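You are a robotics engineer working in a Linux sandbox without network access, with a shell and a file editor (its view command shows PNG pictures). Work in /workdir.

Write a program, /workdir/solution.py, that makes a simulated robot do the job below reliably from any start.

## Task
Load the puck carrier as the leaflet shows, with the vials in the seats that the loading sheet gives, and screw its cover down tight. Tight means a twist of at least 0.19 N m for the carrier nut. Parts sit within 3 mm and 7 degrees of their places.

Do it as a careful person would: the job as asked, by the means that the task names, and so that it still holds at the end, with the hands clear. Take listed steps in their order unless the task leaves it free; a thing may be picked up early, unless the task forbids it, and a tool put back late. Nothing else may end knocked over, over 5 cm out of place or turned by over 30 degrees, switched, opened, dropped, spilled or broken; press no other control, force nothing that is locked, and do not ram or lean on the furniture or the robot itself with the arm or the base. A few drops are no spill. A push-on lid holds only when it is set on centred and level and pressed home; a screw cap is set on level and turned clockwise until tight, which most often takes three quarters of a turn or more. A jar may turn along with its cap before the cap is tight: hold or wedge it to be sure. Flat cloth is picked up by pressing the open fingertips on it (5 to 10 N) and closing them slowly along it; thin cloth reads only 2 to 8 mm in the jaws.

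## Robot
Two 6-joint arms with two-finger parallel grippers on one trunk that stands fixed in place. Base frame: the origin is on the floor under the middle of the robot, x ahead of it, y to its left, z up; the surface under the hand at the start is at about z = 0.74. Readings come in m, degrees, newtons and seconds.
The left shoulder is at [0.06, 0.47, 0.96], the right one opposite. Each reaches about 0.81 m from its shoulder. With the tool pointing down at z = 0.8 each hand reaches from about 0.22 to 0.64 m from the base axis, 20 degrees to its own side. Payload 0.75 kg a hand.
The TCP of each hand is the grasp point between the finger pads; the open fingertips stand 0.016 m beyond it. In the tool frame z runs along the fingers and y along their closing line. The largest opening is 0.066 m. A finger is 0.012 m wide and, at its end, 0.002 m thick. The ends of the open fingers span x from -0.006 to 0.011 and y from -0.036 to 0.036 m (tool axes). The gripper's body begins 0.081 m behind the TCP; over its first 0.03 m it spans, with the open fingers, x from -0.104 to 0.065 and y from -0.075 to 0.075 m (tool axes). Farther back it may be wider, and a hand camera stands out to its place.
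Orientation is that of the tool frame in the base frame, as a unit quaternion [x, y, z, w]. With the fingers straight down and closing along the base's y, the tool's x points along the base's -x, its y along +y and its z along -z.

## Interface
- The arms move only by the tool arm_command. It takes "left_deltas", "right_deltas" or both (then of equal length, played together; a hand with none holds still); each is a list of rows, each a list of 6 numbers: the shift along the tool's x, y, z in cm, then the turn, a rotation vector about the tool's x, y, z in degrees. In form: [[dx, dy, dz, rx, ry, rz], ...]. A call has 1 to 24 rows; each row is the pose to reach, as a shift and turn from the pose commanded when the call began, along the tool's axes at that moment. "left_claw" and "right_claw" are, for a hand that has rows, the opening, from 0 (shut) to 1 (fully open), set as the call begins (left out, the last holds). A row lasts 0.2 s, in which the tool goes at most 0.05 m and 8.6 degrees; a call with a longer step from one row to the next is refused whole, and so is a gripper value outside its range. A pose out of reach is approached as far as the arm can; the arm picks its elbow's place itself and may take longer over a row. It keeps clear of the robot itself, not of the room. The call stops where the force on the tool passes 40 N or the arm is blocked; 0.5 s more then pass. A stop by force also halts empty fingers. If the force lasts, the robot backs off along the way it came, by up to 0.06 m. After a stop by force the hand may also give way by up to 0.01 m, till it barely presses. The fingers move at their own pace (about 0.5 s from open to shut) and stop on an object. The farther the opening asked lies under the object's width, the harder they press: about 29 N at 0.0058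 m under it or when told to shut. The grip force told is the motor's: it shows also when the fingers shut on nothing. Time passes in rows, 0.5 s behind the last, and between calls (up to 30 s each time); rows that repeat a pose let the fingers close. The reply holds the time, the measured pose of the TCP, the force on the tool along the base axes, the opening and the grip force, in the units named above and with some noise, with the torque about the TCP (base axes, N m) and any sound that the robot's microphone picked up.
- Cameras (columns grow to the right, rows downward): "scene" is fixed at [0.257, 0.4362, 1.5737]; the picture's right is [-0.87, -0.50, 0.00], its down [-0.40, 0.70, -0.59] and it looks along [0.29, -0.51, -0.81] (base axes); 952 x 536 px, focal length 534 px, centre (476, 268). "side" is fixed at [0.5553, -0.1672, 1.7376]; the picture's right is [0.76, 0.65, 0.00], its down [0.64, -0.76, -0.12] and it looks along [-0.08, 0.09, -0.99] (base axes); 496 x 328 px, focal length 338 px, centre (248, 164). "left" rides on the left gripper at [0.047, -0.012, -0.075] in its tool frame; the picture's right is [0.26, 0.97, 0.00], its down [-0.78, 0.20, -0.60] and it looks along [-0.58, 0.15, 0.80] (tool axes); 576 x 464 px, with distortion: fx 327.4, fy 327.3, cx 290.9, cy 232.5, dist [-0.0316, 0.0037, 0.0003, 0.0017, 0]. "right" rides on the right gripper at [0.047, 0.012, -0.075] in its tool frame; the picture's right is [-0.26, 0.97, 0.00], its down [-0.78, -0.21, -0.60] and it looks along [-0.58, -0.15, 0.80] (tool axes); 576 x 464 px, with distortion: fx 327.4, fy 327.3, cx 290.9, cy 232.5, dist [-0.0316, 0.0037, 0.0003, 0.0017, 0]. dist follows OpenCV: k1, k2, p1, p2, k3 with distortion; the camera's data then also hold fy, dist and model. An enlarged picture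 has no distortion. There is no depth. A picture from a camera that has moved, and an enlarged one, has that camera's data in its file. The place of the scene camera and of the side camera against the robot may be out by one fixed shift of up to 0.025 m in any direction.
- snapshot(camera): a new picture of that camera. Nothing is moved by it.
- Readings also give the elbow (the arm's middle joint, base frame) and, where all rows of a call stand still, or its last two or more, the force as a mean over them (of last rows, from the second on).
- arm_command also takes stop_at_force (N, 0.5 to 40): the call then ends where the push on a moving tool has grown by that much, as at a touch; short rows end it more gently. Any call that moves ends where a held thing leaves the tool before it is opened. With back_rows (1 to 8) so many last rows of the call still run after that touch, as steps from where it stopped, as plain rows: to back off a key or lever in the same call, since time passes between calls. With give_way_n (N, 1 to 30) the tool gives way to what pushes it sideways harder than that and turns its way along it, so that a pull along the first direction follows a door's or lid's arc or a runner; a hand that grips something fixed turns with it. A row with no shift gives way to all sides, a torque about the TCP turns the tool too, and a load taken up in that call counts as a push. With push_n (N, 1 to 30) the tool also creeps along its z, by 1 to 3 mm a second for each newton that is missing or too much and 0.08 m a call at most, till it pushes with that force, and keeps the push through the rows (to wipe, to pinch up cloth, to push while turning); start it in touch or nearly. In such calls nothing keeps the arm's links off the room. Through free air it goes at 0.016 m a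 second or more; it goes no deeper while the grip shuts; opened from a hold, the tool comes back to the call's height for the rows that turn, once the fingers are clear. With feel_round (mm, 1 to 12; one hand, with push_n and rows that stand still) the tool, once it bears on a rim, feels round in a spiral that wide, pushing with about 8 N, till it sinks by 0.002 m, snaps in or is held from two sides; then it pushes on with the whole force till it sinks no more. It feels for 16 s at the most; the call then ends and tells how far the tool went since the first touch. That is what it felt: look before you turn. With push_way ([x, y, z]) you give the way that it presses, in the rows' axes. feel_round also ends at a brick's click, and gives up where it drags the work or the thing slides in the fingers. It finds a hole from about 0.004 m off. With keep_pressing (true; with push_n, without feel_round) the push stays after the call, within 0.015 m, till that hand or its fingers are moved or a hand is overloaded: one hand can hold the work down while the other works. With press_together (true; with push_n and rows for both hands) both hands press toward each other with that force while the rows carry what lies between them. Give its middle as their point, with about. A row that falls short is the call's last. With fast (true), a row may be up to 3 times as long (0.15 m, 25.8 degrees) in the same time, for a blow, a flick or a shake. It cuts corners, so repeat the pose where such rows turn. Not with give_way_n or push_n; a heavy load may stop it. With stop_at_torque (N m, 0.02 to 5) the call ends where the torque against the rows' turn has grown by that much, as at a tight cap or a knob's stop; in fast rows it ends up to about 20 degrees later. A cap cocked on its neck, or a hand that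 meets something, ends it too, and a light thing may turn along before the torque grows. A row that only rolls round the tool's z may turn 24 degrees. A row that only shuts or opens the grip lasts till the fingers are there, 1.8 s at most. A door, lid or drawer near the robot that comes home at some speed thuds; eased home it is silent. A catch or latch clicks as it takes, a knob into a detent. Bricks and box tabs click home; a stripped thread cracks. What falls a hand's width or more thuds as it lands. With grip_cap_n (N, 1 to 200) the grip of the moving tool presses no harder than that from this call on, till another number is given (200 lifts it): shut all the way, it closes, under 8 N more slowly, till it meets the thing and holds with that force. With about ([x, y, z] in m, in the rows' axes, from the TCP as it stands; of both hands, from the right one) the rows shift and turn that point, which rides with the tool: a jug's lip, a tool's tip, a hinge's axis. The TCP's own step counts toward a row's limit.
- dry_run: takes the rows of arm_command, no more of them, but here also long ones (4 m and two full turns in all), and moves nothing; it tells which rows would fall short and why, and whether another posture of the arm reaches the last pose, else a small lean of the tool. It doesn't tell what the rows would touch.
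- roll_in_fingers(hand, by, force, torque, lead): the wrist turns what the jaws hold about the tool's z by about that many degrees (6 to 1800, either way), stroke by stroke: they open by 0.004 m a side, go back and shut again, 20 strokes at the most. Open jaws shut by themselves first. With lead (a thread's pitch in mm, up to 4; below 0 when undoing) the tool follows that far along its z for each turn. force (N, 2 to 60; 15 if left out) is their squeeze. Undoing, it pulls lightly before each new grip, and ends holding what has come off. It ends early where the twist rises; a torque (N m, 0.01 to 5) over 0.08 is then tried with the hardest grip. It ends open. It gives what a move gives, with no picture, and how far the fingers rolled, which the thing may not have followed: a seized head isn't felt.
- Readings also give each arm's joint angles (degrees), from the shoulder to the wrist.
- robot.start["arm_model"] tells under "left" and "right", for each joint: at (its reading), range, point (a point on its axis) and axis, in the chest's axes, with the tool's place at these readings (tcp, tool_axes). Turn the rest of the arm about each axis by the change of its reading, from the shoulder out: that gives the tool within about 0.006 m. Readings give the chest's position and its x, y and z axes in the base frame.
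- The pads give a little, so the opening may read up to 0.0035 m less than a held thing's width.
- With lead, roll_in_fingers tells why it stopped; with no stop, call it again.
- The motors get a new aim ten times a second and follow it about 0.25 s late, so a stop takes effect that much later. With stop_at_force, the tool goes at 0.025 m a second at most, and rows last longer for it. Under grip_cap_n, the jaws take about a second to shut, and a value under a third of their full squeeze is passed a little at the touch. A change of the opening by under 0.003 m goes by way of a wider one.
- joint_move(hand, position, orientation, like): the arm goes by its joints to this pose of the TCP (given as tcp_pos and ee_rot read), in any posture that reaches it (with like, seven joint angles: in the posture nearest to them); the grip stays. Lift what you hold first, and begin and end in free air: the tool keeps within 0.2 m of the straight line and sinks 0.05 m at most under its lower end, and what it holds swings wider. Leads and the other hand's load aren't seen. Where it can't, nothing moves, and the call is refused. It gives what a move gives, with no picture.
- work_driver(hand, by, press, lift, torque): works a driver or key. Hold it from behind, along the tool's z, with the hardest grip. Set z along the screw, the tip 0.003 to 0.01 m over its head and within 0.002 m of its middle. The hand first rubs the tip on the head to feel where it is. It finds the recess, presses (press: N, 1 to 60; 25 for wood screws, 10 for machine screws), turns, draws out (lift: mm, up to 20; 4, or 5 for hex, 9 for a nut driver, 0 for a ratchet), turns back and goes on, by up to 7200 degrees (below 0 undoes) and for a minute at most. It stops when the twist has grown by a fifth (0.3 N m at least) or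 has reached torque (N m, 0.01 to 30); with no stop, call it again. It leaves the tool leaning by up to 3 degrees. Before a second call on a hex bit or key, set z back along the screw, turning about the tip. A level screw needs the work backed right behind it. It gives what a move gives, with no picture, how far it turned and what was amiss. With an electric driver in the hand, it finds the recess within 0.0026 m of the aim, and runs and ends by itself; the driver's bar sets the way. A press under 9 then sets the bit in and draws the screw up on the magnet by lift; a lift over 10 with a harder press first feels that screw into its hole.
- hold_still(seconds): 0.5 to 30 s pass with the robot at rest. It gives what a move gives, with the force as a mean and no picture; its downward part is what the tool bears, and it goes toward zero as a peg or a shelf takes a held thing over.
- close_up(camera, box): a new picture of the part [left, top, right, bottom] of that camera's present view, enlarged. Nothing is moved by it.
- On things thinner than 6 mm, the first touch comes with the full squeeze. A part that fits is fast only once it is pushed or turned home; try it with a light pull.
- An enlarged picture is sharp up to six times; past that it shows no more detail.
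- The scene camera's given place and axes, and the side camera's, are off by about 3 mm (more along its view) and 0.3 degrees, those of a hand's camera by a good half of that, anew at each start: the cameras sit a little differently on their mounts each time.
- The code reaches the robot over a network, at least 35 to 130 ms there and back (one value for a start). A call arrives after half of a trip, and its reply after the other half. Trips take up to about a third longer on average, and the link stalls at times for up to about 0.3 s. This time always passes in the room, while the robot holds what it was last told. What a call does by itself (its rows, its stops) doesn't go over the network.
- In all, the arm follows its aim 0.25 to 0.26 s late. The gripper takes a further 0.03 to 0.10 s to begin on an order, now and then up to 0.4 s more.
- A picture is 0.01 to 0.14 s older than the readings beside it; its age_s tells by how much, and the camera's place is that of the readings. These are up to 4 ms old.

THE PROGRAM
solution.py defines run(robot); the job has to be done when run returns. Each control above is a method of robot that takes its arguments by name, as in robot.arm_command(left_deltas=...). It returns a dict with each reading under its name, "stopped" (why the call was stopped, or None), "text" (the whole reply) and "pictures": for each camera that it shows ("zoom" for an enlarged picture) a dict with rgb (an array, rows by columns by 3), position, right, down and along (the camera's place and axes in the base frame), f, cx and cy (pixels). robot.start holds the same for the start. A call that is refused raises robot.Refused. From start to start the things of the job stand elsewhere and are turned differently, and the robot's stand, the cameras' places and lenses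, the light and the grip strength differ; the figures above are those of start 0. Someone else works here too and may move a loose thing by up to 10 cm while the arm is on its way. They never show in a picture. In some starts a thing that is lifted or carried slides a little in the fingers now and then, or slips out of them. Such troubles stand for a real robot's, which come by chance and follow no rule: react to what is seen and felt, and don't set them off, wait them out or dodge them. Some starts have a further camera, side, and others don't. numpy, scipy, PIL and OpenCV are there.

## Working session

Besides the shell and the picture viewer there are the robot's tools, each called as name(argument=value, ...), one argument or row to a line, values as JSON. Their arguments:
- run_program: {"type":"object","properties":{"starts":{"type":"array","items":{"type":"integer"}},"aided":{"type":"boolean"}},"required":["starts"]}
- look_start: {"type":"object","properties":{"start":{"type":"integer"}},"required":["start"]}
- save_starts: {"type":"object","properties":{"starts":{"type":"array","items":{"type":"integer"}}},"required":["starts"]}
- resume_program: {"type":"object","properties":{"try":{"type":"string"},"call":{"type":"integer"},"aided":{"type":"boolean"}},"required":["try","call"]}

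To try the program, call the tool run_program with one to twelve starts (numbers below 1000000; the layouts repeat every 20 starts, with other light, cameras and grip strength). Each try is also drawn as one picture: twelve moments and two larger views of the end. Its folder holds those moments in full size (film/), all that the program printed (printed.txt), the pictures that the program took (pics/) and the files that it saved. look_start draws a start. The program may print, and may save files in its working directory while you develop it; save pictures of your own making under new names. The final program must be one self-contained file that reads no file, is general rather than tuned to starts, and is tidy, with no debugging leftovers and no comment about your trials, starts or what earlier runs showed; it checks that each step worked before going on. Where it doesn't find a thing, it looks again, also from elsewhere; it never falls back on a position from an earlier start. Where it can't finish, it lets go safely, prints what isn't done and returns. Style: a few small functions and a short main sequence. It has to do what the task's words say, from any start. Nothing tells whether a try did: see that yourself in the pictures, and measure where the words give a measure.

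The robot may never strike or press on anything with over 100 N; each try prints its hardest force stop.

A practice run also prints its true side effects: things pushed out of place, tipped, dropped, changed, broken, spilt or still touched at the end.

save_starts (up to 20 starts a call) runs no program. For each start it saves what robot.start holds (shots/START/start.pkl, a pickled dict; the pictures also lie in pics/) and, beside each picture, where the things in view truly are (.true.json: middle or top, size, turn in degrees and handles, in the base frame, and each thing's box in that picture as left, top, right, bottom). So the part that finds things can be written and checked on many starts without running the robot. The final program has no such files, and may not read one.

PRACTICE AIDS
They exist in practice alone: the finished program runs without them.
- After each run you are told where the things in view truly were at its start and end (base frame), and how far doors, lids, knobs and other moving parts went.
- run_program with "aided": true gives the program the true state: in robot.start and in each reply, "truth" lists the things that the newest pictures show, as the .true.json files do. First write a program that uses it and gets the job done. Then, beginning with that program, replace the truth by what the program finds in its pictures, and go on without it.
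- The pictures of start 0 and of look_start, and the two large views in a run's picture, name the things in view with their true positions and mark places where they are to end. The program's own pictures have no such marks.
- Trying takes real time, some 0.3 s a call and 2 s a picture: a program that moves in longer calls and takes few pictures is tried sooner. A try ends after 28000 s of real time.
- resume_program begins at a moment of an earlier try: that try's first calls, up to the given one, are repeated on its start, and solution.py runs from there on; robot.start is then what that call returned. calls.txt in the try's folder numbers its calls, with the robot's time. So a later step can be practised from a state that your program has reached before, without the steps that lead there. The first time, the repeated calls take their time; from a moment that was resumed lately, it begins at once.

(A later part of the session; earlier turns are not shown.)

View /workdir/runs/034_start93/film.png

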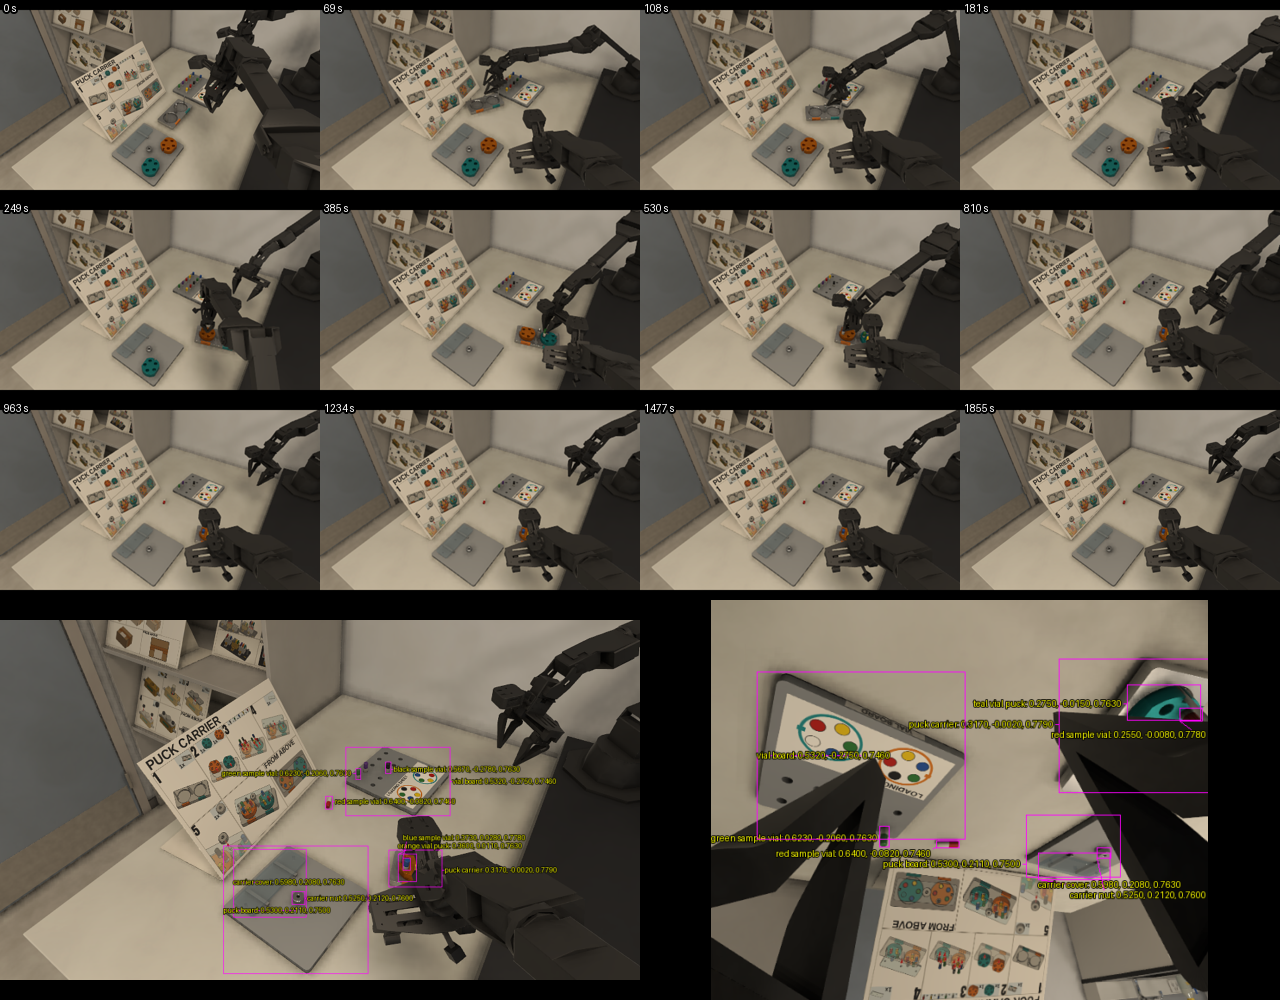

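```bash
cd /workdir && cp solution.py w/final_034.py && sed -n 480,960p solution.py
```

```text
            _, vote, _, peak = cv2.minMaxLoc(votes)
            rated.append((vote, flat(*(np.array(peak) - cells) * cell, 0) @ frame))
            cv2.circle(votes, peak, 4, -1e6, -1)
    return rated


def best_fit(picture, thing, rated, count, spread):
    """The rating and pose of the best fit from so many of the best rated poses that differ."""
    starts, results = [], [(0.0, rated[0][1])]
    for _, frame in sorted(rated, key=lambda entry: -entry[0]):
        thing.pose = frame
        if all(norm(step_of(inv(frame) @ other)) > 5 for other in starts) and not mistaken(picture, thing):
            starts.append(frame)
            results.append((fit([picture], thing, spread), thing.pose))
        if len(starts) == count:
            break
    return max(results, key=lambda result: result[0])


def locate(picture, thing, reach, swing, spread):
    """Search the picture round a thing's last pose; give the best rating and its pose.

    Unless the find is sure, it also allows for a hand's camera being higher or steeper than read.
    """
    guess, count = thing.pose, 8 if swing == 180 else 3
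    rated = [(np.inf, guess)] + likely_poses(picture, thing, guess, reach, swing)
    results = [best_fit(picture, thing, rated, count, spread)]
    if picture.hands and results[0][0] < SURE:
        eye, across = pose(picture.pose[:3, 3]), unit(np.cross(guess[:3, 3] - picture.pose[:3, 3], UP))
        errors = [pose(UP * min(reach, 20) * share) for share in (-0.4, -0.2, 0.2, 0.4)]
        errors += [eye @ nudge(np.r_[0, 0, 0, across * pitch]) @ inv(eye) for pitch in (-3, 3)
                   if reach > 30 and not thing.round]
        for error in errors:
            rated = likely_poses(picture, thing, error @ guess, reach, swing)
            results.append(best_fit(picture, thing, rated, count // 3 + 1, spread))
    results.append(best_fit(picture, thing, results, 1, spread))
    thing.pose = guess
    return max(results, key=lambda result: result[0])


# ---------------------------------------------------------------- the arms

SHOULDERS = {"left": np.array([60.0, 470.0, 960.0]), "right": np.array([60.0, -470.0, 960.0])}
UPPER_ARM, FOREARM, WRIST_TO_TCP = np.array([59.55, 0.0, 300.0]), 300.0, 200.0
LOWEST_ELBOW = turn("y", 70) @ UPPER_ARM
PLAY = np.array([0.3, 0.72, 0.41, 0.11, 0.13, 0.18])  # about how far friction lets each joint trail its aim
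PINCH = np.array([1.5, 0.0, 10.0])  # where the pads bear, in the tool's frame
WIDE_OPEN = 66.0
TRAVEL_HEIGHT = TABLE + 145


class Trouble(Exception):
    """A step did not work."""


def tool_at(shoulder, joints):
    upper = turn("ZY", joints[:2])
    lower = upper @ turn("Y", joints[2])
    tool = lower @ turn("ZYZ", joints[3:])
    return pose(shoulder + upper @ UPPER_ARM + lower[:, 2] * FOREARM + tool[:, 2] * WRIST_TO_TCP, tool)


def joint_rates(shoulder, joints):
    """How the tool shifts and turns, in its own axes, for each degree of each joint."""
    back = inv(tool_at(shoulder, joints))
    return np.array([step_of(back @ tool_at(shoulder, joints + step / 100)) * 100 for step in np.eye(6)]).T


def grasp(point, heading, lean):
    """The tool's pose that pinches a point from above, the fingers leaning towards the heading."""
    return pose(point, turn("ZY", (heading, 180 - lean))) @ pose(-PINCH)


def backed(tool, distance):
    """The tool drawn back so that its camera keeps the pinched point in view."""
    return tool @ pose((distance / 3, 0, -distance))


class Hand:
    """An arm with its gripper and camera. Its pose is the reading, set right by what it has seen."""

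    def __init__(self, robot, side):
        self.robot, self.side, self.shoulder = robot, side, SHOULDERS[side]
        self.other, self.children = None, []
        self.skew = np.eye(4)  # the true tool against the read one, before the wrist's roll
        self.play, self.trail = PLAY, np.zeros(6)  # trail is where each joint's aim lies within its play
        self.note(robot.start)
        self.mount = inv(self.read) @ camera_pose(robot.start["pictures"][side])

    def note(self, reply):
        axes = Rotation.from_quat(reply[f"{self.side}_ee_rot"]).as_matrix()
        self.read = pose(np.array(reply[f"{self.side}_tcp_pos"]) * 1000, axes)
        self.opening = reply[f"{self.side}_gripper_width"] * 1000
        self.force = norm(reply[f"{self.side}_wrist_force"])
        signs = (-1, 1, 1, -1, 1, -1) if self.side == "left" else 1
        self.joints = np.delete(reply[f"{self.side}_joint angles"], 2) * signs
        return reply

    @property
    def pose(self):
        roll = nudge((0, 0, 0, 0, 0, self.joints[5]))
        return self.read @ roll.T @ self.skew @ roll

    def as_read(self, tool):
        """What the motors would read with the tool at a pose."""
        roll = flat(0, 0, 0, self.joints[5] + self.swing(self.pose) - self.swing(tool))
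        return tool @ roll.T @ inv(self.skew) @ roll

    def level(self, seen):
        """Learn the tool's skew from a thing that was seen tilted but stands level; give its pose."""
        righting = Rotation.align_vectors([UP], [seen[:3, 2]])[0].as_matrix()
        before, roll = self.pose, flat(0, 0, 0, self.joints[5])
        self.skew = roll @ inv(self.read) @ pose(before[:3, 3], righting @ before[:3, :3]) @ roll.T
        return self.pose @ inv(before) @ seen

    def bearing(self, frame):
        x, y, _ = frame[:3, 3] - self.shoulder
        return np.degrees(np.arctan2(y, x))

    def swing(self, tool):
        """How far a pose of the tool is turned from the arm's own direction."""
        return wrap(yaw_of(tool) + 180 - self.bearing(tool))

    def spare_reach(self, tool):
        x, y, z = apply(self.as_read(tool), -UP * WRIST_TO_TCP) - self.shoulder
        return FOREARM - 12 - norm((np.hypot(x, y), 0, z) - LOWEST_ELBOW)

    def within_reach(self, tool):
        inward = turn("z", self.bearing(tool @ pose(-UP * WRIST_TO_TCP)))[:, 0]
        return pose(inward * 1.2 * min(self.spare_reach(tool), 0)) @ tool

    def spans(self, thing):
        return -3.5 < self.opening - thing.width < 1.5

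    def picture(self, around=None, radius=None):
        """A picture of the whole view, or an enlarged one of a radius round a frame."""
        if around is None:
            return Picture(self.robot.snapshot(camera=self.side)["pictures"][self.side], (self, self.other))
        whole = Picture(self.robot.start["pictures"][self.side], (self,))
        reply = self.robot.close_up(camera=self.side, box=whole.box(around, radius))
        return Picture(reply["pictures"]["zoom"], (self, self.other))

    def send(self, steps, **options):
        """Play steps, each a shift and a turn from the present aim, in the tool's axes."""
        begun = np.eye(4)
        for first in range(0, len(steps), 24):
            frames = [nudge(step) for step in steps[first:first + 24]]
            rows = [(step_of(inv(begun) @ frame) / (10, 10, 10, 1, 1, 1)).tolist() for frame in frames]
            reply = self.note(self.robot.arm_command(**{f"{self.side}_deltas": rows}, **options))
            if reply["stopped"] and "stop_at_torque" not in options:
                raise Trouble(f"a move broke off: {reply['stopped']}")
            begun = frames[-1]
        return reply

    def grip(self, opening):
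        self.send([np.zeros(6)], **{f"{self.side}_claw": float(min(opening / WIDE_OPEN, 1))})

    def move(self, *goals, pace=23):
        """Go through poses of the tool on straight lines, at so many millimetres a row."""
        frames = [np.eye(4)]
        for goal in goals:
            leg = step_of(inv(frames[-1]) @ inv(self.read) @ self.as_read(goal))
            count = int(max(norm(leg[:3]) / pace, norm(leg[3:]) / 6)) + 1
            frames += [frames[-1] @ nudge(leg * (k + 1) / count) for k in range(count)]
        rates = joint_rates(self.shoulder, self.joints)
        trail = np.clip(self.trail + 3 * np.linalg.solve(rates, leg), -self.play, self.play)
        frames[-1] = frames[-1] @ nudge(rates @ (trail - self.trail))
        self.trail = trail
        self.send([step_of(frame) for frame in frames[1:]])

    def travel(self, goal):
        """Go to a pose, over the tops of all parts unless it is close by; the other hand makes way."""
        if norm(goal[:2, 3] - self.other.pose[:2, 3]) < 130:
            self.other.park()
        for _ in range(2):
            ends = (self.pose, goal) if norm(goal[:2, 3] - self.pose[:2, 3]) > 15 else ()
            tops = [raised(end, max(TRAVEL_HEIGHT - end[2, 3], 0)) for end in ends]
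            if abs(self.swing(goal) - self.swing(self.pose)) > 130:
                halfway = flat(*(self.pose + goal)[:2, 3] / 2, TRAVEL_HEIGHT)
                tops.insert(1, grasp(halfway[:3, 3], self.bearing(halfway), 10))
            self.move(*map(self.within_reach, tops), goal)
            for _ in range(2):
                if norm(goal[:3, 3] - self.pose[:3, 3]) < 30:
                    return
                self.send(np.zeros((5, 6)))
        raise Trouble(f"the {self.side} arm does not get where it is sent")

    def park(self):
        place = flat(280, 0.55 * self.shoulder[1], TRAVEL_HEIGHT + 40)
        if norm(place[:3, 3] - self.pose[:3, 3]) > 40:
            self.travel(grasp(place[:3, 3], self.bearing(place), 15))

    def steer(self, point, target, pace=6):
        """Take a point of the tool straight to a target by shifts alone, making up for joint play.

        Turns are carried out in coarse lumps, so they would spoil fine moves. Gives the way left.
        """
        rates = joint_rates(self.shoulder, self.joints)
        per_shift = inv(rates)[:, :3]
        at_point = rates[:3] + np.cross(np.radians(rates[3:].T), point).T
        way = (target - apply(self.pose, point)) @ self.read[:3, :3]
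        count = int(norm(way) / pace) + 1
        shift, gone, steps, before = np.zeros(3), np.zeros(6), [], self.read
        for k in range(count):
            shift = shift + way / count
            for _ in range(300):
                aims = self.trail + per_shift @ shift
                reached = np.clip(gone, aims - self.play, aims + self.play)
                shift = shift + 0.3 * (way * (k + 1) / count - at_point @ reached)
            gone = reached
            steps.append(np.r_[shift, 0, 0, 0])
        self.send(steps)
        self.learn_play(aims, gone, np.linalg.solve(rates, step_of(inv(before) @ self.read)))
        return target - apply(self.pose, point)

    def learn_play(self, aims, expected, moved):
        """Update play and trail from how far the joints went; one that reverses crosses all its play."""
        crossed = (np.sign(expected) * self.trail < -0.7 * self.play) & (abs(expected) < 1) & (self.force < 7)
        excess = np.clip(np.sign(expected) * (moved - expected), -0.15, 0.4)
        self.play = np.clip(self.play - 0.15 * crossed * excess, 0.6 * PLAY, 1.15 * PLAY)
        self.trail = np.clip(np.where(abs(moved) > 0.25, 10 * moved, aims - moved), -self.play, self.play)

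    def settle(self, point, target, within):
        """Steer until the point is within a distance of the upright line through the target."""
        for _ in range(8):
            way = target - apply(self.pose, point)
            if norm(way[:2]) < within and abs(way[2]) < max(within, 1.5):
                return
            left = self.steer(point, target - UP * way[2] * (0 < way[2] < 1.5))
            if self.force > 11 and norm(left) > min(5, 0.7 * norm(way)):
                return self.relax(left)

    def relax(self, left):
        """Take back the part of a way that the hand could not go, so that it stops pressing."""
        back = np.r_[-left @ self.read[:3, :3], 0, 0, 0]
        self.send(np.linspace(0, back, int(norm(left) / 15) + 2)[1:])

    def roll(self, degrees, pace, sink=0.0, **options):
        """Roll the wrist, clockwise as seen from above, at so many degrees a row."""
        steps = np.linspace(0, (0, 0, sink, 0, 0, degrees), int(abs(degrees) / pace) + 2)
        return self.send(steps[1:], **options)

    def push(self, point, target, pace=3):
        """Steer towards a target that the point may not get to, then take the strain off the arm."""
        left = self.steer(point, target, pace)
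        if norm(left) > 2:
            self.relax(left)


# ---------------------------------------------------------------- finding things

STRAIGHT_AHEAD = (500, 0)  # the middle of the first search, which covers the whole table
FAR_END = 680  # the hands reach no farther ahead
LEDGES = (6, 24, 42, 62)  # heights over the table near which a fallen thing may come to rest


def posture(thing, tilt):
    """The pose of a thing that rests at a tilt, its face over the origin and turned towards x."""
    tilted = pose(axes=turn("y", tilt)) @ pose(-UP * thing.face)
    return raised(tilted, -apply(tilted, thing.edges[:, :3])[:, 2].min())


def resting_poses(thing, height):
    """Poses in which a thing may have come to rest under its last place, so high over the table."""
    ground = flat(*thing.crown[:2, 3], TABLE + height, yaw_of(thing.pose))
    return [ground @ posture(thing, tilt) for tilt in thing.tilts]


def on_leaflet(picture, frame):
    """Whether a place shows beyond the far end of the work, where the leaflet has drawings of the parts."""
    eye, ray = picture.pose[:3, 3], (frame - picture.pose)[:3, 3]
    return eye[0] + ray[0] * (TABLE + BOARD_TOP - eye[2]) / min(ray[2], -1) > FAR_END


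def search(picture, thing, reach, swing):
    """Rated poses of a resting thing, the best first; one that is lost may rest at any height and tilt."""
    last, results = thing.pose, [(0.0, thing.pose)]
    for guesses in [resting_poses(thing, height) for height in LEDGES] if thing.lost else [[last]]:
        for guess in guesses:
            thing.pose, tilt = guess, 5 if lying(guess) else thing.radius / 50
            spread = (15, 15, 10, tilt, tilt) if picture.hands else (20, 20, 8, 0.3, 0.3)
            near = 30 if thing.slim and 15 < tilt_of(guess) < 60 else reach  # a vial leans only in its slot
            rating, seen = locate(picture, thing, near, swing, (*spread, 0.1 if thing.round else 10))
            if not on_leaflet(picture, seen):
                results.append((rating, seen))
        if any(rating > GOOD for rating, _ in results):
            break
    thing.pose = last
    return sorted(results, key=lambda result: -result[0])


def survey(robot, thing, reach):
    """Search round a thing's last place with the fixed cameras, for a hand to have a closer look."""
    best, found = 0.8 * FOUND, thing.pose
    for camera in sorted({"scene", "side"} & set(robot.start["pictures"])):
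        whole = Picture(robot.start["pictures"][camera])
        reply = robot.close_up(camera=camera, box=whole.box(thing.pose, reach + thing.radius))
        rating, seen = search(Picture(reply["pictures"]["zoom"]), thing, reach, 180)[0]
        if rating > best:
            best, found = rating, seen if thing.lost else flat(*seen[:2, 3], thing.pose[2, 3], yaw_of(seen))
        if best > GOOD and not thing.lost:
            break
    thing.pose = found


def calibrate(hand):
    """Find how the hand's camera sits on its mount from the open fingers in its picture."""
    fingers = make_fingers(hand.opening)
    for turned in (0, 25, -25):
        hand.move(hand.pose @ flat(0, 0, 0, turned))
        picture = hand.picture()
        picture.hands, results = (), []
        for x, y in itertools.product((-2, 2), repeat=2):
            fingers.pose = hand.pose @ flat(x, y, 0)
            results.append((fit([picture], fingers, (4, 4, 3, 0.15, 0.15, 0.15), slack=3), fingers.pose))
        rating, seen = max(results, key=lambda result: result[0])
        if rating > FOUND:
            hand.mount = inv(seen) @ picture.pose
            return
    raise Trouble(f"the {hand.side} camera does not show its fingers")


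def look(hand, thing, reach=20, swing=6):
    """Update a resting thing's pose from where the hand is; give the picture, or None if unseen."""
    picture = hand.picture()
    rating, seen = search(picture, thing, reach, swing)[0]
    if rating < (GOOD if thing.slim else FOUND):  # the few edges of a slim thing may fit by chance
        return None
    thing.pose, thing.lost = seen if thing.round else hand.level(seen), False
    picture.pose = hand.pose @ hand.mount
    return picture


def viewpoint(hand, frame, distance, lean, aside=0):
    views = [backed(grasp(frame[:3, 3], hand.bearing(frame) + aside, more), distance) for more in range(lean, 60, 3)]
    return next((view for view in views if hand.spare_reach(view) > 10), views[-1])


def study(hand, thing):
    """Look at a fallen thing from three sides, since one view may mislead; tell if they agree on its pose.

    A toppled thing may pass for an upright one but hardly the reverse, so a tilt has the benefit of the doubt.
    """
    def support(picture, frame):
        thing.pose = frame
        return locate(picture, thing, 30, 0, (15, 15, 10, 0.5, 0.5, 0.1))[0] + 0.02 * (1 - frame[2, 2])

    pictures, thing.lost = [], True
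    for lean, aside in ((25, -45), (25, 45), (10, 0)):
        hand.travel(viewpoint(hand, thing.crown, 90, lean, aside))
        pictures.append(hand.picture())
    frames = [thing.pose] + [frame for picture in pictures for _, frame in search(picture, thing, 100, 180)[:3]]
    ratings = [np.mean([support(picture, frame) for picture in pictures]) for frame in frames]
    thing.pose, thing.lost = frames[np.argmax(ratings)], False
    return max(ratings) > (FOUND + GOOD) / 2


def find(hand, thing):
    """Look for a resting thing from well above it, from other sides and with the fixed cameras."""
    lost = thing.lost
    for aside, reach in ((0, 130), (25, 130), (-25, 400), (0, 0)):
        last = thing.pose
        hand.travel(viewpoint(hand, thing.crown, 100 + 0.5 * thing.radius, 5, aside))
        if not lost and look(hand, thing, 40, 12):
            return
        if look(hand, thing, 120, 180) and (not (lost and thing.round) or study(hand, thing)):
            return
        thing.pose, thing.lost = last, lost
        if reach:
            hand.park()
            hand.other.park()
            survey(hand.robot, thing, reach)
    raise Trouble(f"the {thing.name} is not to be seen")


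def approach(hand, thing, hover, known=False):
    """Bring the hand to hover(), a pose by a resting thing, and see the thing from there."""
    for attempt in range(3):
        if attempt or not known:
            find(hand, thing)
        for _ in range(3):
            hand.travel(hover())
            picture = look(hand, thing)
            if not picture:
                break
            if norm(step_of(inv(hand.pose) @ hover())) < 8:
                return picture
    raise Trouble(f"the hand does not get to the {thing.name}")


def read_colours(hand, thing, points):
    """The colours round some points of a thing, each seen alike from two viewpoints."""
    votes = [Counter() for _ in points]
    for distance, aside in ((190, 0), (225, 0), (210, -20), (210, 20), (170, 0)):
        picture = approach(hand, thing, lambda: viewpoint(hand, thing.pose, distance, 0, aside), any(votes))
        for point, vote in zip(points, votes):
            ring = arc(point, 2, 8)[:, :3]
            if in_sight(picture, thing, ring).all():
                vote[colour_of(np.median(picture.sample(picture.pixels(thing.pose, ring)), axis=0))] += 1
        if all(max(vote.values(), default=0) >= 2 for vote in votes):
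            return [max(vote, key=vote.get) for vote in votes]
    raise Trouble(f"the colours on the {thing.name} cannot be made out")


def read_board(hand, board):
    """Note the vials that stand on the board, and give the sheet's (puck, seat, colour) entries."""
    caps = [apply(slot, (0, 0, VIAL_TOP - 3)) for slot in SLOTS]
    dots = [apply(diagram, (*seat, 0)) for diagram in DIAGRAMS for seat in SEATS]
    rings = [apply(diagram, (32, 0, 0)) for diagram in DIAGRAMS]
    colours = iter(read_colours(hand, board, caps + dots + rings))
    caps, dots, rings = [[next(colours) for _ in points] for points in (caps, dots, rings)]
    if set(rings) != set(WELLS) or any(dots.count(colour) > caps.count(colour) for colour in dots if colour):
        raise Trouble("the sheet does not read as a load of these pucks and vials")
    for slot, colour in zip(SLOTS, caps):
        if colour:
            vial = make_vial(colour)
            vial.attach(board, slot)
            vial.depot = board.pose @ flat(0, -50, BOARD_TOP, 180)
    return [(*place, colour) for place, colour in zip(itertools.product(rings, SEATS), dots) if colour]


# ---------------------------------------------------------------- handling things

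SETTLED = (0.5, 0.5, 0.3, 0.2, 0.2, 0.7)  # how unsure the pose of a thing is that sits in its place
BODY_CORNERS = [(65, 0, -64), (-104, 0, -81)]  # what comes lowest when a gripper leans either way


def clearance(tool, opening, things):
    """The least gap that a gripper's fingers, camera and body leave to the boards and to some things' rods."""
    gaps = list(apply(tool, BODY_CORNERS)[:, 2] - TABLE - BOARD_TOP)
    for thing in things:
        for x, y, radius, bottom, top in thing.rods:
            points = apply(inv(tool) @ thing.pose, np.linspace((x, y, bottom), (x, y, top), 12))
            to_camera = norm(points - np.clip(points, (51, -8, -81), (51, 8, -81)), axis=1) - 17
            to_body = np.maximum(points[:, 2] + 78, norm(points[:, :2], axis=1) - 130)
            gaps.append(np.min([finger_gap(points, opening), to_camera, to_body]) - radius)
    return min(gaps)


def leaning(hand, frame, least):
    """A grasp of a frame's origin that leans along its x no more than the arm's reach asks for."""
    tools = [frame @ grasp((0, 0, 0), 0, lean) for lean in range(least, 45, 4)]
    return next((tool for tool in tools if hand.spare_reach(tool) > 0), tools[-1])


def reach_for(hand, thing, grip, above, known):
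    """Lower the open fingers round a thing to grip(), a pose of the tool; tell if they get there."""
    def hover():  # the camera of a hand that leans far sees the thing only from farther back
        tool = raised(grip(), above)
        return pose(tool[:3, 2] * (5, 5, 0) * min(tilt_of(tool) - 140, 0)) @ tool

    approach(hand, thing.root(), hover, known)
    goal = grip()
    hand.grip(thing.width + 16)
    hand.move(raised(goal, above - 5))
    leeway = (hand.opening - thing.width) / 5
    shortfall = 7 if toppled(thing.pose) else 2.5  # beside a toppled thing the fingertips may meet the ground
    for height, within in ((above - 12, leeway), (7, leeway + 1), (0, 1.1)):
        target = apply(raised(goal, height), PINCH)
        hand.settle(PINCH, target, within)
        if norm(target - apply(hand.pose, PINCH)) > within + shortfall:
            return False
    return True


def take_hold(hand, thing, grip, above, known=False):
    if reach_for(hand, thing, grip, above, known):
        hand.grip(0)
    if not hand.spans(thing):
        raise Trouble(f"the fingers missed the {thing.name}")


def let_go(hand, rise, gap=7):
    """Open the fingers a little, draw them up, and only then open them wide."""
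    hand.grip(hand.opening + gap)
    hand.steer(PINCH, apply(hand.pose, PINCH) + UP * rise)
    hand.grip(WIDE_OPEN)


def pick_up(hand, thing, grip, known=False):
    if thing.parent is hand:
```

```bash
cd /workdir && sed -n 960,1434p solution.py
```

```text
    if thing.parent is hand:
        return
    take_hold(hand, thing, grip, 45 if tilt_of(thing.pose) > 60 else 28, known)
    thing.attach(hand)
    if thing.depot is None:
        thing.depot = thing.pose
    hand.steer(thing.local[:3, 3], thing.pose[:3, 3] + UP * 40, pace=4)
    if not hand.spans(thing):
        raise Trouble(f"the {thing.name} slipped from the fingers")


def set_down(hand, thing, tilt=0, tipped=0):
    """Lower a held thing by feel onto its depot and let go of it; if tipped further, it rights itself."""
    foot, place = thing.local[:3, 3], thing.depot @ posture(thing, tilt + tipped)
    hand.travel(raised(place, 25) @ inv(thing.local))
    for _ in range(12):
        left = hand.steer(foot, np.r_[place[:2, 3], thing.pose[2, 3] - 4])
        if left[2] < -2 and hand.force > 5:
            break
    hand.relax(left)
    thing.attach(None)
    thing.pose = thing.depot @ posture(thing, tilt)
    let_go(hand, 45, gap=16)


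def stand_by(hand, thing, home, local, rank=0):
    """Post the idle hand where its camera has the freest view, or a lesser one, of a thing over its place."""
    def hidden(view):
        points, eye = apply(raised(place, 16), thing.edges[:, :3]), view @ hand.mount
        return round(6 * np.any([behind_rods(apply(inv(each.pose), points), (inv(each.pose) @ eye)[:3, 3], each.rods)
                                 for each in home.root().family() if each is not thing], axis=0).mean())

    place, outward = home.pose @ local, -np.sign(hand.shoulder[1])
    views = [viewpoint(hand, raised(place, 10), 180, 24, outward * aside) @ pose((80, 0, 0))
             for aside in (0, 15, 30, 45)]
    hand.travel(sorted(views, key=hidden)[rank])


def watch(hand, home, thing):
    """A picture from the idle hand, with the camera placed by how the thing's home shows in it."""
    carrier = home.root()
    middle = pose((thing.pose + home.pose + carrier.pose)[:3, 3] / 3)
    picture = hand.picture(middle, max(thing.radius + 30, 90))
    rating, seen = search(picture, carrier, 45, 12)[0]
    if rating < FOUND:
        return None
    picture.pose = carrier.pose @ inv(seen) @ picture.pose
    believed = home.pose
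    if fit([picture], home, SETTLED, slack=0.8, alone=True) > FOUND:
        picture.pose = believed @ inv(home.pose) @ picture.pose
    home.pose = believed
    return picture


def sight(hand, thing, home, blind):
    """Measure with both cameras where a thing is against its home, and tell whether it was seen.

    Blind means that the thing hides its home from the camera of the hand that holds it.
    """
    own = None if blind else look(hand, home.root())
    if own:
        fit([own], home, SETTLED, slack=0.8, alone=True)
    pictures = [picture for picture in (own, watch(hand.other, home, thing)) if picture]
    for picture in pictures:
        picture.blockers += home.root().family()
    held, guess, results = thing.parent is hand, thing.local, [(FOUND, thing.pose)]
    reach = 30 if held and not own else 6
    for pivot in (0, 10, -10, 20, -20) if held else (0,):  # a held thing may have swung between the pads
        for picture in pictures:
            thing.local = pose(PINCH, turn("y", pivot)) @ pose(-PINCH) @ guess
            thing.pose = locate(picture, thing, reach, 10 * (not thing.round), (*[reach / 3] * 3, 3, 3, 3))[1]
            results.append((fit(pictures, thing, (2, 2, 2, 3, 3, 2)) - abs(pivot) / 300, thing.pose))
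        rating, thing.pose = max(results, key=lambda result: result[0])
        if rating > GOOD:
            break
    return rating > FOUND


def sightings(hand, thing, home, local, blind=False):
    """Yield how a thing is shifted and turned against a pose on its home, as seen from post after post."""
    guess = thing.local
    for rank in range(3):
        if rank:
            stand_by(hand.other, thing, home, local, rank)
        thing.local = guess
        if sight(hand, thing, home, blind):
            yield step_of(inv(home.pose @ local) @ thing.pose)


def offset(hand, thing, home, local, blind=False):
    """The first sighting of a thing that is held or is on its home."""
    if thing.parent is hand and not hand.spans(thing):
        raise Trouble(f"the {thing.name} slipped from the fingers")
    off = next(sightings(hand, thing, home, local, blind), None)
    if off is None:
        raise Trouble(f"the {thing.name} is not to be seen at its place")
    return off


def line_up(hand, thing, home, local, blind, turning):
    """Bring a held thing to a pose just over its home, checking by eye until it is there."""
    for _ in range(5):
        off, goal = offset(hand, thing, home, local, blind), home.pose @ local
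        askew = norm(off[3:5]) > 2.2 if thing.round else norm(off[3:5]) > 1.3 or abs(off[5]) > 50 / thing.radius
        if askew and turning:
            hand.move(raised(goal, 6) @ inv(thing.local), pace=8)
        close = norm(off[:2]) < 2.5 and abs(off[2]) < 8 and not (askew and turning)
        hand.settle(thing.local[:3, 3], goal[:3, 3], 0.55 if close else 1.3)
        if close:
            return


def ease_in(hand, thing, goal):
    """Lower a held thing in short steps through a pose where it may catch."""
    before = np.inf
    for _ in range(6):
        height = thing.pose[2, 3] - goal[2, 3]
        if height < -3:
            return
        hand.steer(thing.local[:3, 3], raised(goal, height - (3.5 if height < before - 1.2 else 1))[:3, 3])
        before = height


def get_through(hand, thing, home, mouth, blind, threaded):
    """Take a held thing past a point of its home where it may catch, and see that it got by."""
    for attempt in range(5):
        line_up(hand, thing, home, raised(mouth, 3), blind, turning=attempt or not threaded)
        ease_in(hand, thing, home.pose @ mouth)
        off = offset(hand, thing, home, mouth, blind)
        if off[2] < (-2.5 if hand.force > 10 else -0.8) and norm(off[3:5]) < (7 if thing.round else 2.6):
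            return
        hand.settle(thing.local[:3, 3], raised(home.pose @ mouth, 7)[:3, 3], 3)
        if not thing.round:  # a wide thing that catches tips towards the side where it has room
            mouth = mouth @ pose((np.clip(off[4] / 4, -0.8, 0.8), 0, 0))
    raise Trouble(f"the {thing.name} does not go in")


def put_in(hand, thing, home, local, mouths, blind=False):
    """Carry a held thing to its place on its home, by way of the points over it where it may catch."""
    stand_by(hand.other, thing, home, local)
    hand.travel(raised(home.pose @ local @ pose(mouths[0]), 20) @ inv(thing.local))
    for passed, mouth in enumerate(mouths):
        get_through(hand, thing, home, local @ pose(mouth), blind, threaded=passed)
    hand.push(thing.local[:3, 3], raised(home.pose @ local, -6)[:3, 3])


def sits(hand, thing, home, local):
    """Tell by eye whether a thing is down in its place."""
    thing.attach(home, local)
    return any(norm(off[:2]) < 3 and -5 < off[2] < 2.8 and norm(off[3:5]) < (6.5 if thing.round else 3.5)
               for off in sightings(hand, thing, home, local))


def leave(hand, thing, home, local):
    """Let go of a thing, draw the hand up and check that the thing sits in its place."""
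    thing.attach(None)
    let_go(hand, 45)
    if not sits(hand, thing, home, local):
        thing.attach(None)
        raise Trouble(f"the {thing.name} does not sit in its place")


def draw_back(hand, unload=False):
    """After a trouble, note what the hand has lost, let go of what it does not carry, and lift it."""
    for thing in hand.children:
        if not hand.spans(thing):
            thing.attach(None)
            thing.pose = resting_poses(thing, LEDGES[0])[0]
    rise = np.clip(TRAVEL_HEIGHT - hand.pose[2, 3], 0, 70)
    if not hand.children:
        return let_go(hand, rise)
    hand.steer(PINCH, apply(hand.pose, PINCH) + UP * rise)
    if unload:
        set_down(hand, hand.children[0])


# ---------------------------------------------------------------- the steps

WORK_SPOT = np.array([325.0, 5.0])  # where both hands reach the whole carrier from above
LEAD_IN = 4.8  # how far the nut slides onto the stud before its thread begins
STROKE_END = 142
FIRM_TWIST, LEAST_TWIST = 0.28, 0.23  # N m as read, which includes the wrist's own friction


def pull_carrier(hand, carrier, spot):
    """Slide the carrier some way towards a spot, held low on its post with a pad facing the pull."""
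    def merit(tool):
        facing = abs(tool[:2, 1] @ unit(spot - carrier.pose[:2, 3]))
        askew = 0 if carrier.children else np.degrees(np.arccos(min(facing, 1)))
        return (min(clearance(tool, 26, carrier.family()), 5) + min(hand.spare_reach(tool) - 2, 0)
                - askew / 8 + tilt_of(tool) / 10 - apply(tool, PINCH)[2] / 2.5)

    def grip():
        headings = hand.bearing(carrier.pose) + np.arange(-45, 46, 5) * (2 if carrier.children else 1)
        heights = [DECK + 28] if carrier.children else [DECK + 12, DECK + 28]
        return max((flat(*carrier.pose[:3, 3], heading) @ grasp((2, 0, z), 0, lean)
                    for z in heights for heading in headings for lean in range(10, 63, 4)), key=merit)

    take_hold(hand, carrier, grip, 70)
    way, held = spot - carrier.pose[:2, 3], inv(hand.pose) @ carrier.pose
    hand.push(PINCH, apply(hand.pose, PINCH) + np.r_[unit(way) * (min(norm(way), 120) + 30), 0], pace=7)
    carrier.pose = flat(*(hand.pose @ held)[:2, 3], TABLE, yaw_of(hand.pose @ held))
    let_go(hand, 70, gap=16)
    if not look(hand, carrier, 25, 60):
        find(hand, carrier)


def needs_drawing(carrier, within=45):
    """Whether the carrier is off the work spot and its post, not yet under the cover, can be gripped."""
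    return norm(WORK_SPOT - carrier.pose[:2, 3]) > within and all(part.name != "cover" for part in carrier.children)


def draw_near(hand, carrier, lane=WORK_SPOT[1], within=45):
    """Slide the carrier, hand over hand, along the lane between the boards to the work spot."""
    for _ in range(8):
        if not needs_drawing(carrier, within):
            return
        if carrier.pose[0, 3] > 500:
            hand = min(hand, hand.other, key=lambda each: norm(each.shoulder - carrier.pose[:3, 3]))
        hand.other.park()
        pull_carrier(hand, carrier, np.array([WORK_SPOT[0] + 50, lane]) if carrier.pose[0, 3] > 450 else WORK_SPOT)
        hand = hand.other
    raise Trouble("the carrier does not come within reach")


def load_puck(hand, puck, carrier, well):
    def strain(held):
        return max(abs(hand.swing(place @ held) + 20) for place in (puck.pose, carrier.pose @ well))

    holds = [grasp(puck.waist, heading, 8) for heading in (0, 180)]
    pick_up(hand, puck, lambda: puck.pose @ min(holds, key=strain))
    mouths = [(x, 0, z - WELL_FLOOR) for x, z in ((-2.5, PIN_TOP), (-0.5, POST_TOP), (0.3, DECK))]
    put_in(hand, puck, carrier, well, mouths, blind=True)
    leave(hand, puck, carrier, well)


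def load_vial(hand, vial, puck, seat):
    def grip():
        vial.pose = flat(*vial.pose[:3, 3], hand.bearing(vial.pose))
        return leaning(hand, vial.pose @ pose(vial.waist), 20)

    def merit(local):
        tool = puck.pose @ local @ inv(vial.local)
        return (min(clearance(tool, 18, puck.root().family()), 6) + min(hand.spare_reach(raised(tool, 90)), 0)
                - abs(hand.swing(tool)) / 40)

    pick_up(hand, vial, grip, known=True)
    ahead = hand.bearing(puck.pose @ seat) - yaw_of(puck.pose)
    local = max((seat @ flat(0, 0, 0, ahead + aside) for aside in range(-80, 61, 10)), key=merit)
    stand_by(hand.other, vial, puck, seat)
    approach(hand, puck.root(), lambda: raised(puck.pose @ local, STUD_TOP - 4) @ inv(vial.local), known=True)
    put_in(hand, vial, puck, local, [UP * (PUCK_TOP - SEAT_FLOOR)])
    leave(hand, vial, puck, local)


def fallen_grip(thing, share, heading, lean):
    """A grasp of a toppled thing at a share of the way to its waist; the heading counts from that of its top."""
    capward = yaw_of(thing.pose @ flat(0, 0, 0, 90)) - 90
    x, y, z = apply(thing.pose, thing.waist * share)
    ground = apply(thing.pose, thing.edges[:, :3])[:, 2].min()
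    return grasp((x, y, max(z - 2, ground + 7) + abs(lean) / 15), capward + heading, lean)


def stand_up(hand, thing, neighbours):
    """Set a toppled thing upright on its depot; if the first hold is unfit for that, turn it there hold by hold."""
    def can_right(tool):
        return clearance(thing.depot @ inv(thing.pose) @ tool, 0, []) > 8

    def merit(hold):
        tool = fallen_grip(thing, *hold)
        swing = abs(hand.swing(tool))
        return (min(clearance(tool, thing.width + 16, neighbours), 4) + min(hand.spare_reach(tool) - 5, 0)
                + min(120 - swing, 0) - swing / 40 + tilt_of(tool) / 10 + 6 * can_right(tool))

    inverted, tipped = tilt_of(thing.pose) > 135, 0 if thing.slim else 10
    if inverted:
        thing.pose = pose(thing.pose[:3, 3], turn("yz", (180, hand.bearing(thing.pose))))
    shares = (0.6, 1, 0.2) if thing.slim and tilt_of(thing.pose) > 60 else (1,)
    hold = max(itertools.product(shares, (0, 180), range(-24, 33, 8)), key=merit)
    pick_up(hand, thing, lambda: fallen_grip(thing, *hold), known=True)
    if not can_right(hand.pose):
        for tilt in (180, 90) if inverted else (90,):
            set_down(hand, thing, tilt, tipped * (inverted and tilt == 90))
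            pick_up(hand, thing, lambda: fallen_grip(thing, 0.95, 0, -38), known=True)
    thing.local = thing.local @ flat(0, 0, 0, 180 * (thing.local[1, 1] < 0))
    set_down(hand, thing, tipped=tipped)


def fit_cover(hand, cover, carrier, local):
    def handy_end(frame):
        return flat(0, 0, 0, 180 * (abs(wrap(yaw_of(frame) - hand.bearing(frame) + 30)) > 90))

    def grip():
        cover.pose = cover.pose @ handy_end(cover.pose)
        return leaning(hand, cover.pose @ pose(cover.waist), 20)

    pick_up(hand, cover, grip)
    carrier.faint, carrier.fading = cover.faint, 0.7  # from now on it shows through the cover
    local = local @ handy_end(carrier.pose)
    put_in(hand, cover, carrier, local, [UP * (z - POST_TOP) for z in (STUD_TOP, PIN_TOP - 2)])
    leave(hand, cover, carrier, local)


def nut_grip(hand, nut):
    nut.pose = flat(*nut.pose[:3, 3], hand.bearing(nut.pose))
    return nut.pose @ grasp(nut.waist, 0, 0)


def set_nut(hand, nut, carrier, local):
    """Set the nut level on its stud and start its thread."""
    pick_up(hand, nut, lambda: nut_grip(hand, nut))
    local = local @ flat(0, 0, 0, hand.other.bearing(carrier.pose) - 170 - yaw_of(carrier.pose))
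    put_in(hand, nut, carrier, local, [UP * LEAD_IN])
    hand.roll(STROKE_END - hand.joints[5], 12, sink=2, stop_at_torque=0.12)
    nut.attach(None)
    hand.grip(44)
    hand.roll(-hand.joints[5], 23)
    leave(hand, nut, carrier, local)


def tighten(hand):
    """Turn on in small steps until the twist is firm; give the greatest twist that lasted."""
    greatest = before = 0
    for _ in range(7):
        twist = hand.roll(4, 5)[f"{hand.side}_moment"][2]
        greatest, before = max(greatest, (before + twist) / 2), twist
        if greatest > FIRM_TWIST:
            break
    return greatest


def screw_down(hand, nut, carrier):
    """Run the nut down its stud stroke by stroke, until two strokes have found it tight on the cover."""
    seat, twists = flat(0, 0, POST_TOP + COVER_TOP), [0]
    stand_by(hand.other, nut, carrier, seat)
    reach_for(hand, nut, lambda: nut_grip(hand, nut), 28, known=True)
    for _ in range(18):
        hand.grip(44)
        hand.roll(7 * len(twists) - STROKE_END - hand.joints[5], 23)
        height = offset(hand, nut, carrier, seat)[2]
        hand.settle(PINCH, apply(nut.pose, nut.waist), 1)
        hand.grip(0)
        if not hand.roll(STROKE_END - hand.joints[5], 12, sink=2, stop_at_torque=0.12)["stopped"]:
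            continue
        if height > 2.8:
            hand.roll(-STROKE_END - hand.joints[5], 12)
            continue
        twists.append(tighten(hand))
        if sorted(twists)[-2] > (FIRM_TWIST if len(twists) < 6 else LEAST_TWIST):
            let_go(hand, 45)
            if sits(hand, nut, carrier, seat):
                return
            break
    raise Trouble("the nut does not get tight on the cover")


# ---------------------------------------------------------------- the job

def persist(hand, step, regain=None):
    """Carry out a step; after a trouble draw the hands back, regain the overview and begin it anew."""
    for attempt in range(8):
        try:
            if attempt:
                draw_back(hand, unload=attempt > 1)
                draw_back(hand.other)
            if attempt and regain:
                regain()
            return step()
        except (Trouble, hand.robot.Refused) as trouble:
            print(f"Trouble: {trouble}.")
    raise Trouble("a step fails again and again")


def back_in_slot(hand, vial, board, slot):
    vial.attach(board, slot)
    picture = approach(hand, board, lambda: viewpoint(hand, vial.crown, 60, 5), known=True)
    return fit([picture], vial, (0.5, 0.5, 0.5, 2, 2, 0.1)) > GOOD


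def retrieve(hand, thing, neighbours):
    """Find a thing that may have fallen, and stand it up if it has toppled."""
    thing.twins = [other for other in neighbours if other.name == thing.name]
    for _ in range(3):
        thing.lost = True
        find(hand, thing)
        if not toppled(thing.pose):
            return
        stand_up(hand, thing, neighbours)
    raise Trouble(f"the {thing.name} is not to be seen upright")


def install(step, hand, thing, home, local):
    """Get a thing into its place on its home, though it may slip or things may be moved."""
    def attempt():
        draw_near(hand, carrier)
        if thing.parent is not home:
            step(hand, thing, home, local)

    def regain():
        if hand.children:
            find(hand.other, carrier)
            if not needs_drawing(carrier):
                return
            set_down(hand, thing)
        last_seen = thing.pose
        arrived = norm((last_seen - home.pose @ local)[:2, 3]) < 30
        find(hand, carrier)
        draw_near(hand, carrier)
        if arrived:
            stand_by(hand.other, thing, home, local)
            find(hand, carrier)
        if (arrived and sits(hand, thing, home, local)) or (board and back_in_slot(hand, thing, board, slot)):
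            return
        thing.attach(None)
        thing.pose = last_seen
        retrieve(hand, thing, neighbours)

    carrier, board, slot = home.root(), thing.parent, thing.local
    neighbours = [other for other in thing.root().family() + carrier.family() if other is not thing]
    persist(hand, attempt, regain)


def take_stock(robot):
    """The parts, placed roughly by the fixed cameras; the faint ones are sought beside the pucks."""
    def place(thing, near, height, reach):
        thing.pose = flat(*np.mean([other.pose[:2, 3] for other in near] or [STRAIGHT_AHEAD], axis=0), TABLE + height)
        survey(robot, thing, reach)
        return thing

    carrier, board = place(make_carrier(), [], 0, 400), place(make_board(), [], 0, 400)
    pucks = {colour: place(make_puck(colour), [], BOARD_TOP, 400) for colour in WELLS}
    cover = place(make_cover(), pucks.values(), BOARD_TOP + 7, 200)
    nut = place(make_nut(), [cover, *pucks.values()], BOARD_TOP, 110)
    return carrier, board, pucks, cover, nut


def load_carrier(robot, left, right):
    """Do the job, yielding the name of each stage as it is done."""
    for hand in (left, right):
        hand.park()
        calibrate(hand)
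    carrier, board, pucks, cover, nut = take_stock(robot)
    entries = persist(right, lambda: read_board(right, board))
    persist(right, lambda: draw_near(right, carrier, (board.pose[1, 3] + nut.pose[1, 3]) / 2, within=22))
    for colour, puck in pucks.items():
        install(load_puck, left, puck, carrier, WELLS[colour])
    yield "pucks"
    for puck, seat, colour in entries:
        vial = next(vial for vial in board.children if vial.name == f"{colour} vial")
        install(load_vial, right, vial, pucks[puck], flat(*seat, SEAT_FLOOR))
    yield "vials"
    persist(left, lambda: find(left, carrier))
    install(fit_cover, left, cover, carrier, flat(0, 0, POST_TOP))
    yield "cover"
    vacant = pucks["orange"].depot
    nut.depot = flat(*vacant[:3, 3], left.bearing(vacant) - 90)
    install(set_nut, left, nut, carrier, flat(0, 0, STUD_TOP - LEAD_IN))
    persist(left, lambda: screw_down(left, nut, carrier))
    yield "nut"


def run(robot):
    left, right = Hand(robot, "left"), Hand(robot, "right")
    left.other, right.other = right, left
    to_do = ["pucks", "vials", "cover", "nut"]
    try:
        for stage in load_carrier(robot, left, right):
            to_do.remove(stage)
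        print("The carrier is loaded and its nut is tight.")
    except (Trouble, robot.Refused) as trouble:
        print(f"Giving up, since {trouble}. Not done: {', '.join(to_do)}.")
    for hand in (left, right):
        with suppress(Trouble, robot.Refused):
            draw_back(hand, unload=True)
            hand.park()
```

```bash
cd /workdir && ls runs/034_start93 && ls runs/034_start93/pics | wc -l && grep -n 'left the tool' runs/034_start93/calls.txt | head; wc -l runs/034_start93/calls.txt; tail -n 215 runs/034_start93/calls.txt | cut -c1-110 | head -90; ls runs/034_start93/pics | tail -30
```

```text
calls.txt
film
film.png
pics
printed.txt
solution.py
454
701 runs/034_start93/calls.txt
487 611.5 s arm_command
488 611.6 s snapshot
489 612.1 s snapshot
490 612.5 s close_up
491 614.9 s arm_command
492 614.9 s snapshot
493 615.3 s close_up
494 617.7 s arm_command
495 617.7 s snapshot
496 618.1 s close_up
497 623.5 s arm_command
498 623.6 s snapshot
499 625.3 s arm_command
500 625.3 s snapshot
501 630.6 s arm_command
502 630.6 s snapshot
503 663.6 s arm_command
504 666.1 s arm_command
505 666.2 s close_up
506 677.5 s close_up
507 683.5 s arm_command
508 683.6 s snapshot
509 716.5 s arm_command
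510 716.6 s close_up
511 729.5 s close_up
512 734.0 s arm_command
513 734.1 s snapshot
514 767.2 s arm_command
515 767.3 s close_up
516 775.2 s close_up
517 779.3 s arm_command
518 779.3 s snapshot
519 810.1 s arm_command
520 810.8 s arm_command
521 811.6 s arm_command
522 812.3 s arm_command
523 813.1 s arm_command
524 813.8 s arm_command
525 815.4 s arm_command
526 815.4 s snapshot
527 820.3 s arm_command
528 820.4 s snapshot
529 821.8 s arm_command
530 821.8 s snapshot
531 827.5 s arm_command
532 827.5 s snapshot
533 860.5 s arm_command
534 860.5 s close_up
535 872.5 s close_up
536 881.0 s arm_command
537 881.1 s snapshot
538 913.8 s arm_command
539 913.9 s close_up
540 925.7 s close_up
541 929.9 s arm_command
542 930.0 s snapshot
543 962.9 s arm_command
544 963.0 s close_up
545 970.4 s close_up
546 974.2 s arm_command
547 974.3 s snapshot
548 1005.0 s arm_command
549 1005.8 s arm_command
550 1006.5 s arm_command
551 1007.2 s arm_command
552 1008.0 s arm_command
553 1008.8 s arm_command
554 1010.3 s arm_command
555 1010.4 s snapshot
556 1015.4 s arm_command
557 1015.4 s snapshot
558 1021.2 s arm_command
559 1021.3 s snapshot
560 1054.2 s arm_command
561 1054.3 s close_up
562 1064.9 s close_up
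563 1072.0 s arm_command
564 1072.0 s snapshot
565 1102.7 s arm_command
566 1102.7 s close_up
567 1111.4 s close_up
568 1115.7 s arm_command
569 1115.7 s snapshot
570 1148.8 s arm_command
571 1148.9 s close_up
572 1150.5 s close_up
573 1155.0 s arm_command
574 1155.1 s snapshot
575 1185.5 s arm_command
576 1186.3 s arm_command
709_zoom.json
709_zoom.png
711_right.json
711_right.png
713_zoom.json
713_zoom.png
714_zoom.json
714_zoom.png
716_right.json
716_right.png
718_right.json
718_right.png
720_right.json
720_right.png
722_right.json
722_right.png
737_right.json
737_right.png
739_right.json
739_right.png
741_right.json
741_right.png
743_right.json
743_right.png
745_right.json
745_right.png
747_right.json
747_right.png
749_right.json
749_right.png
```

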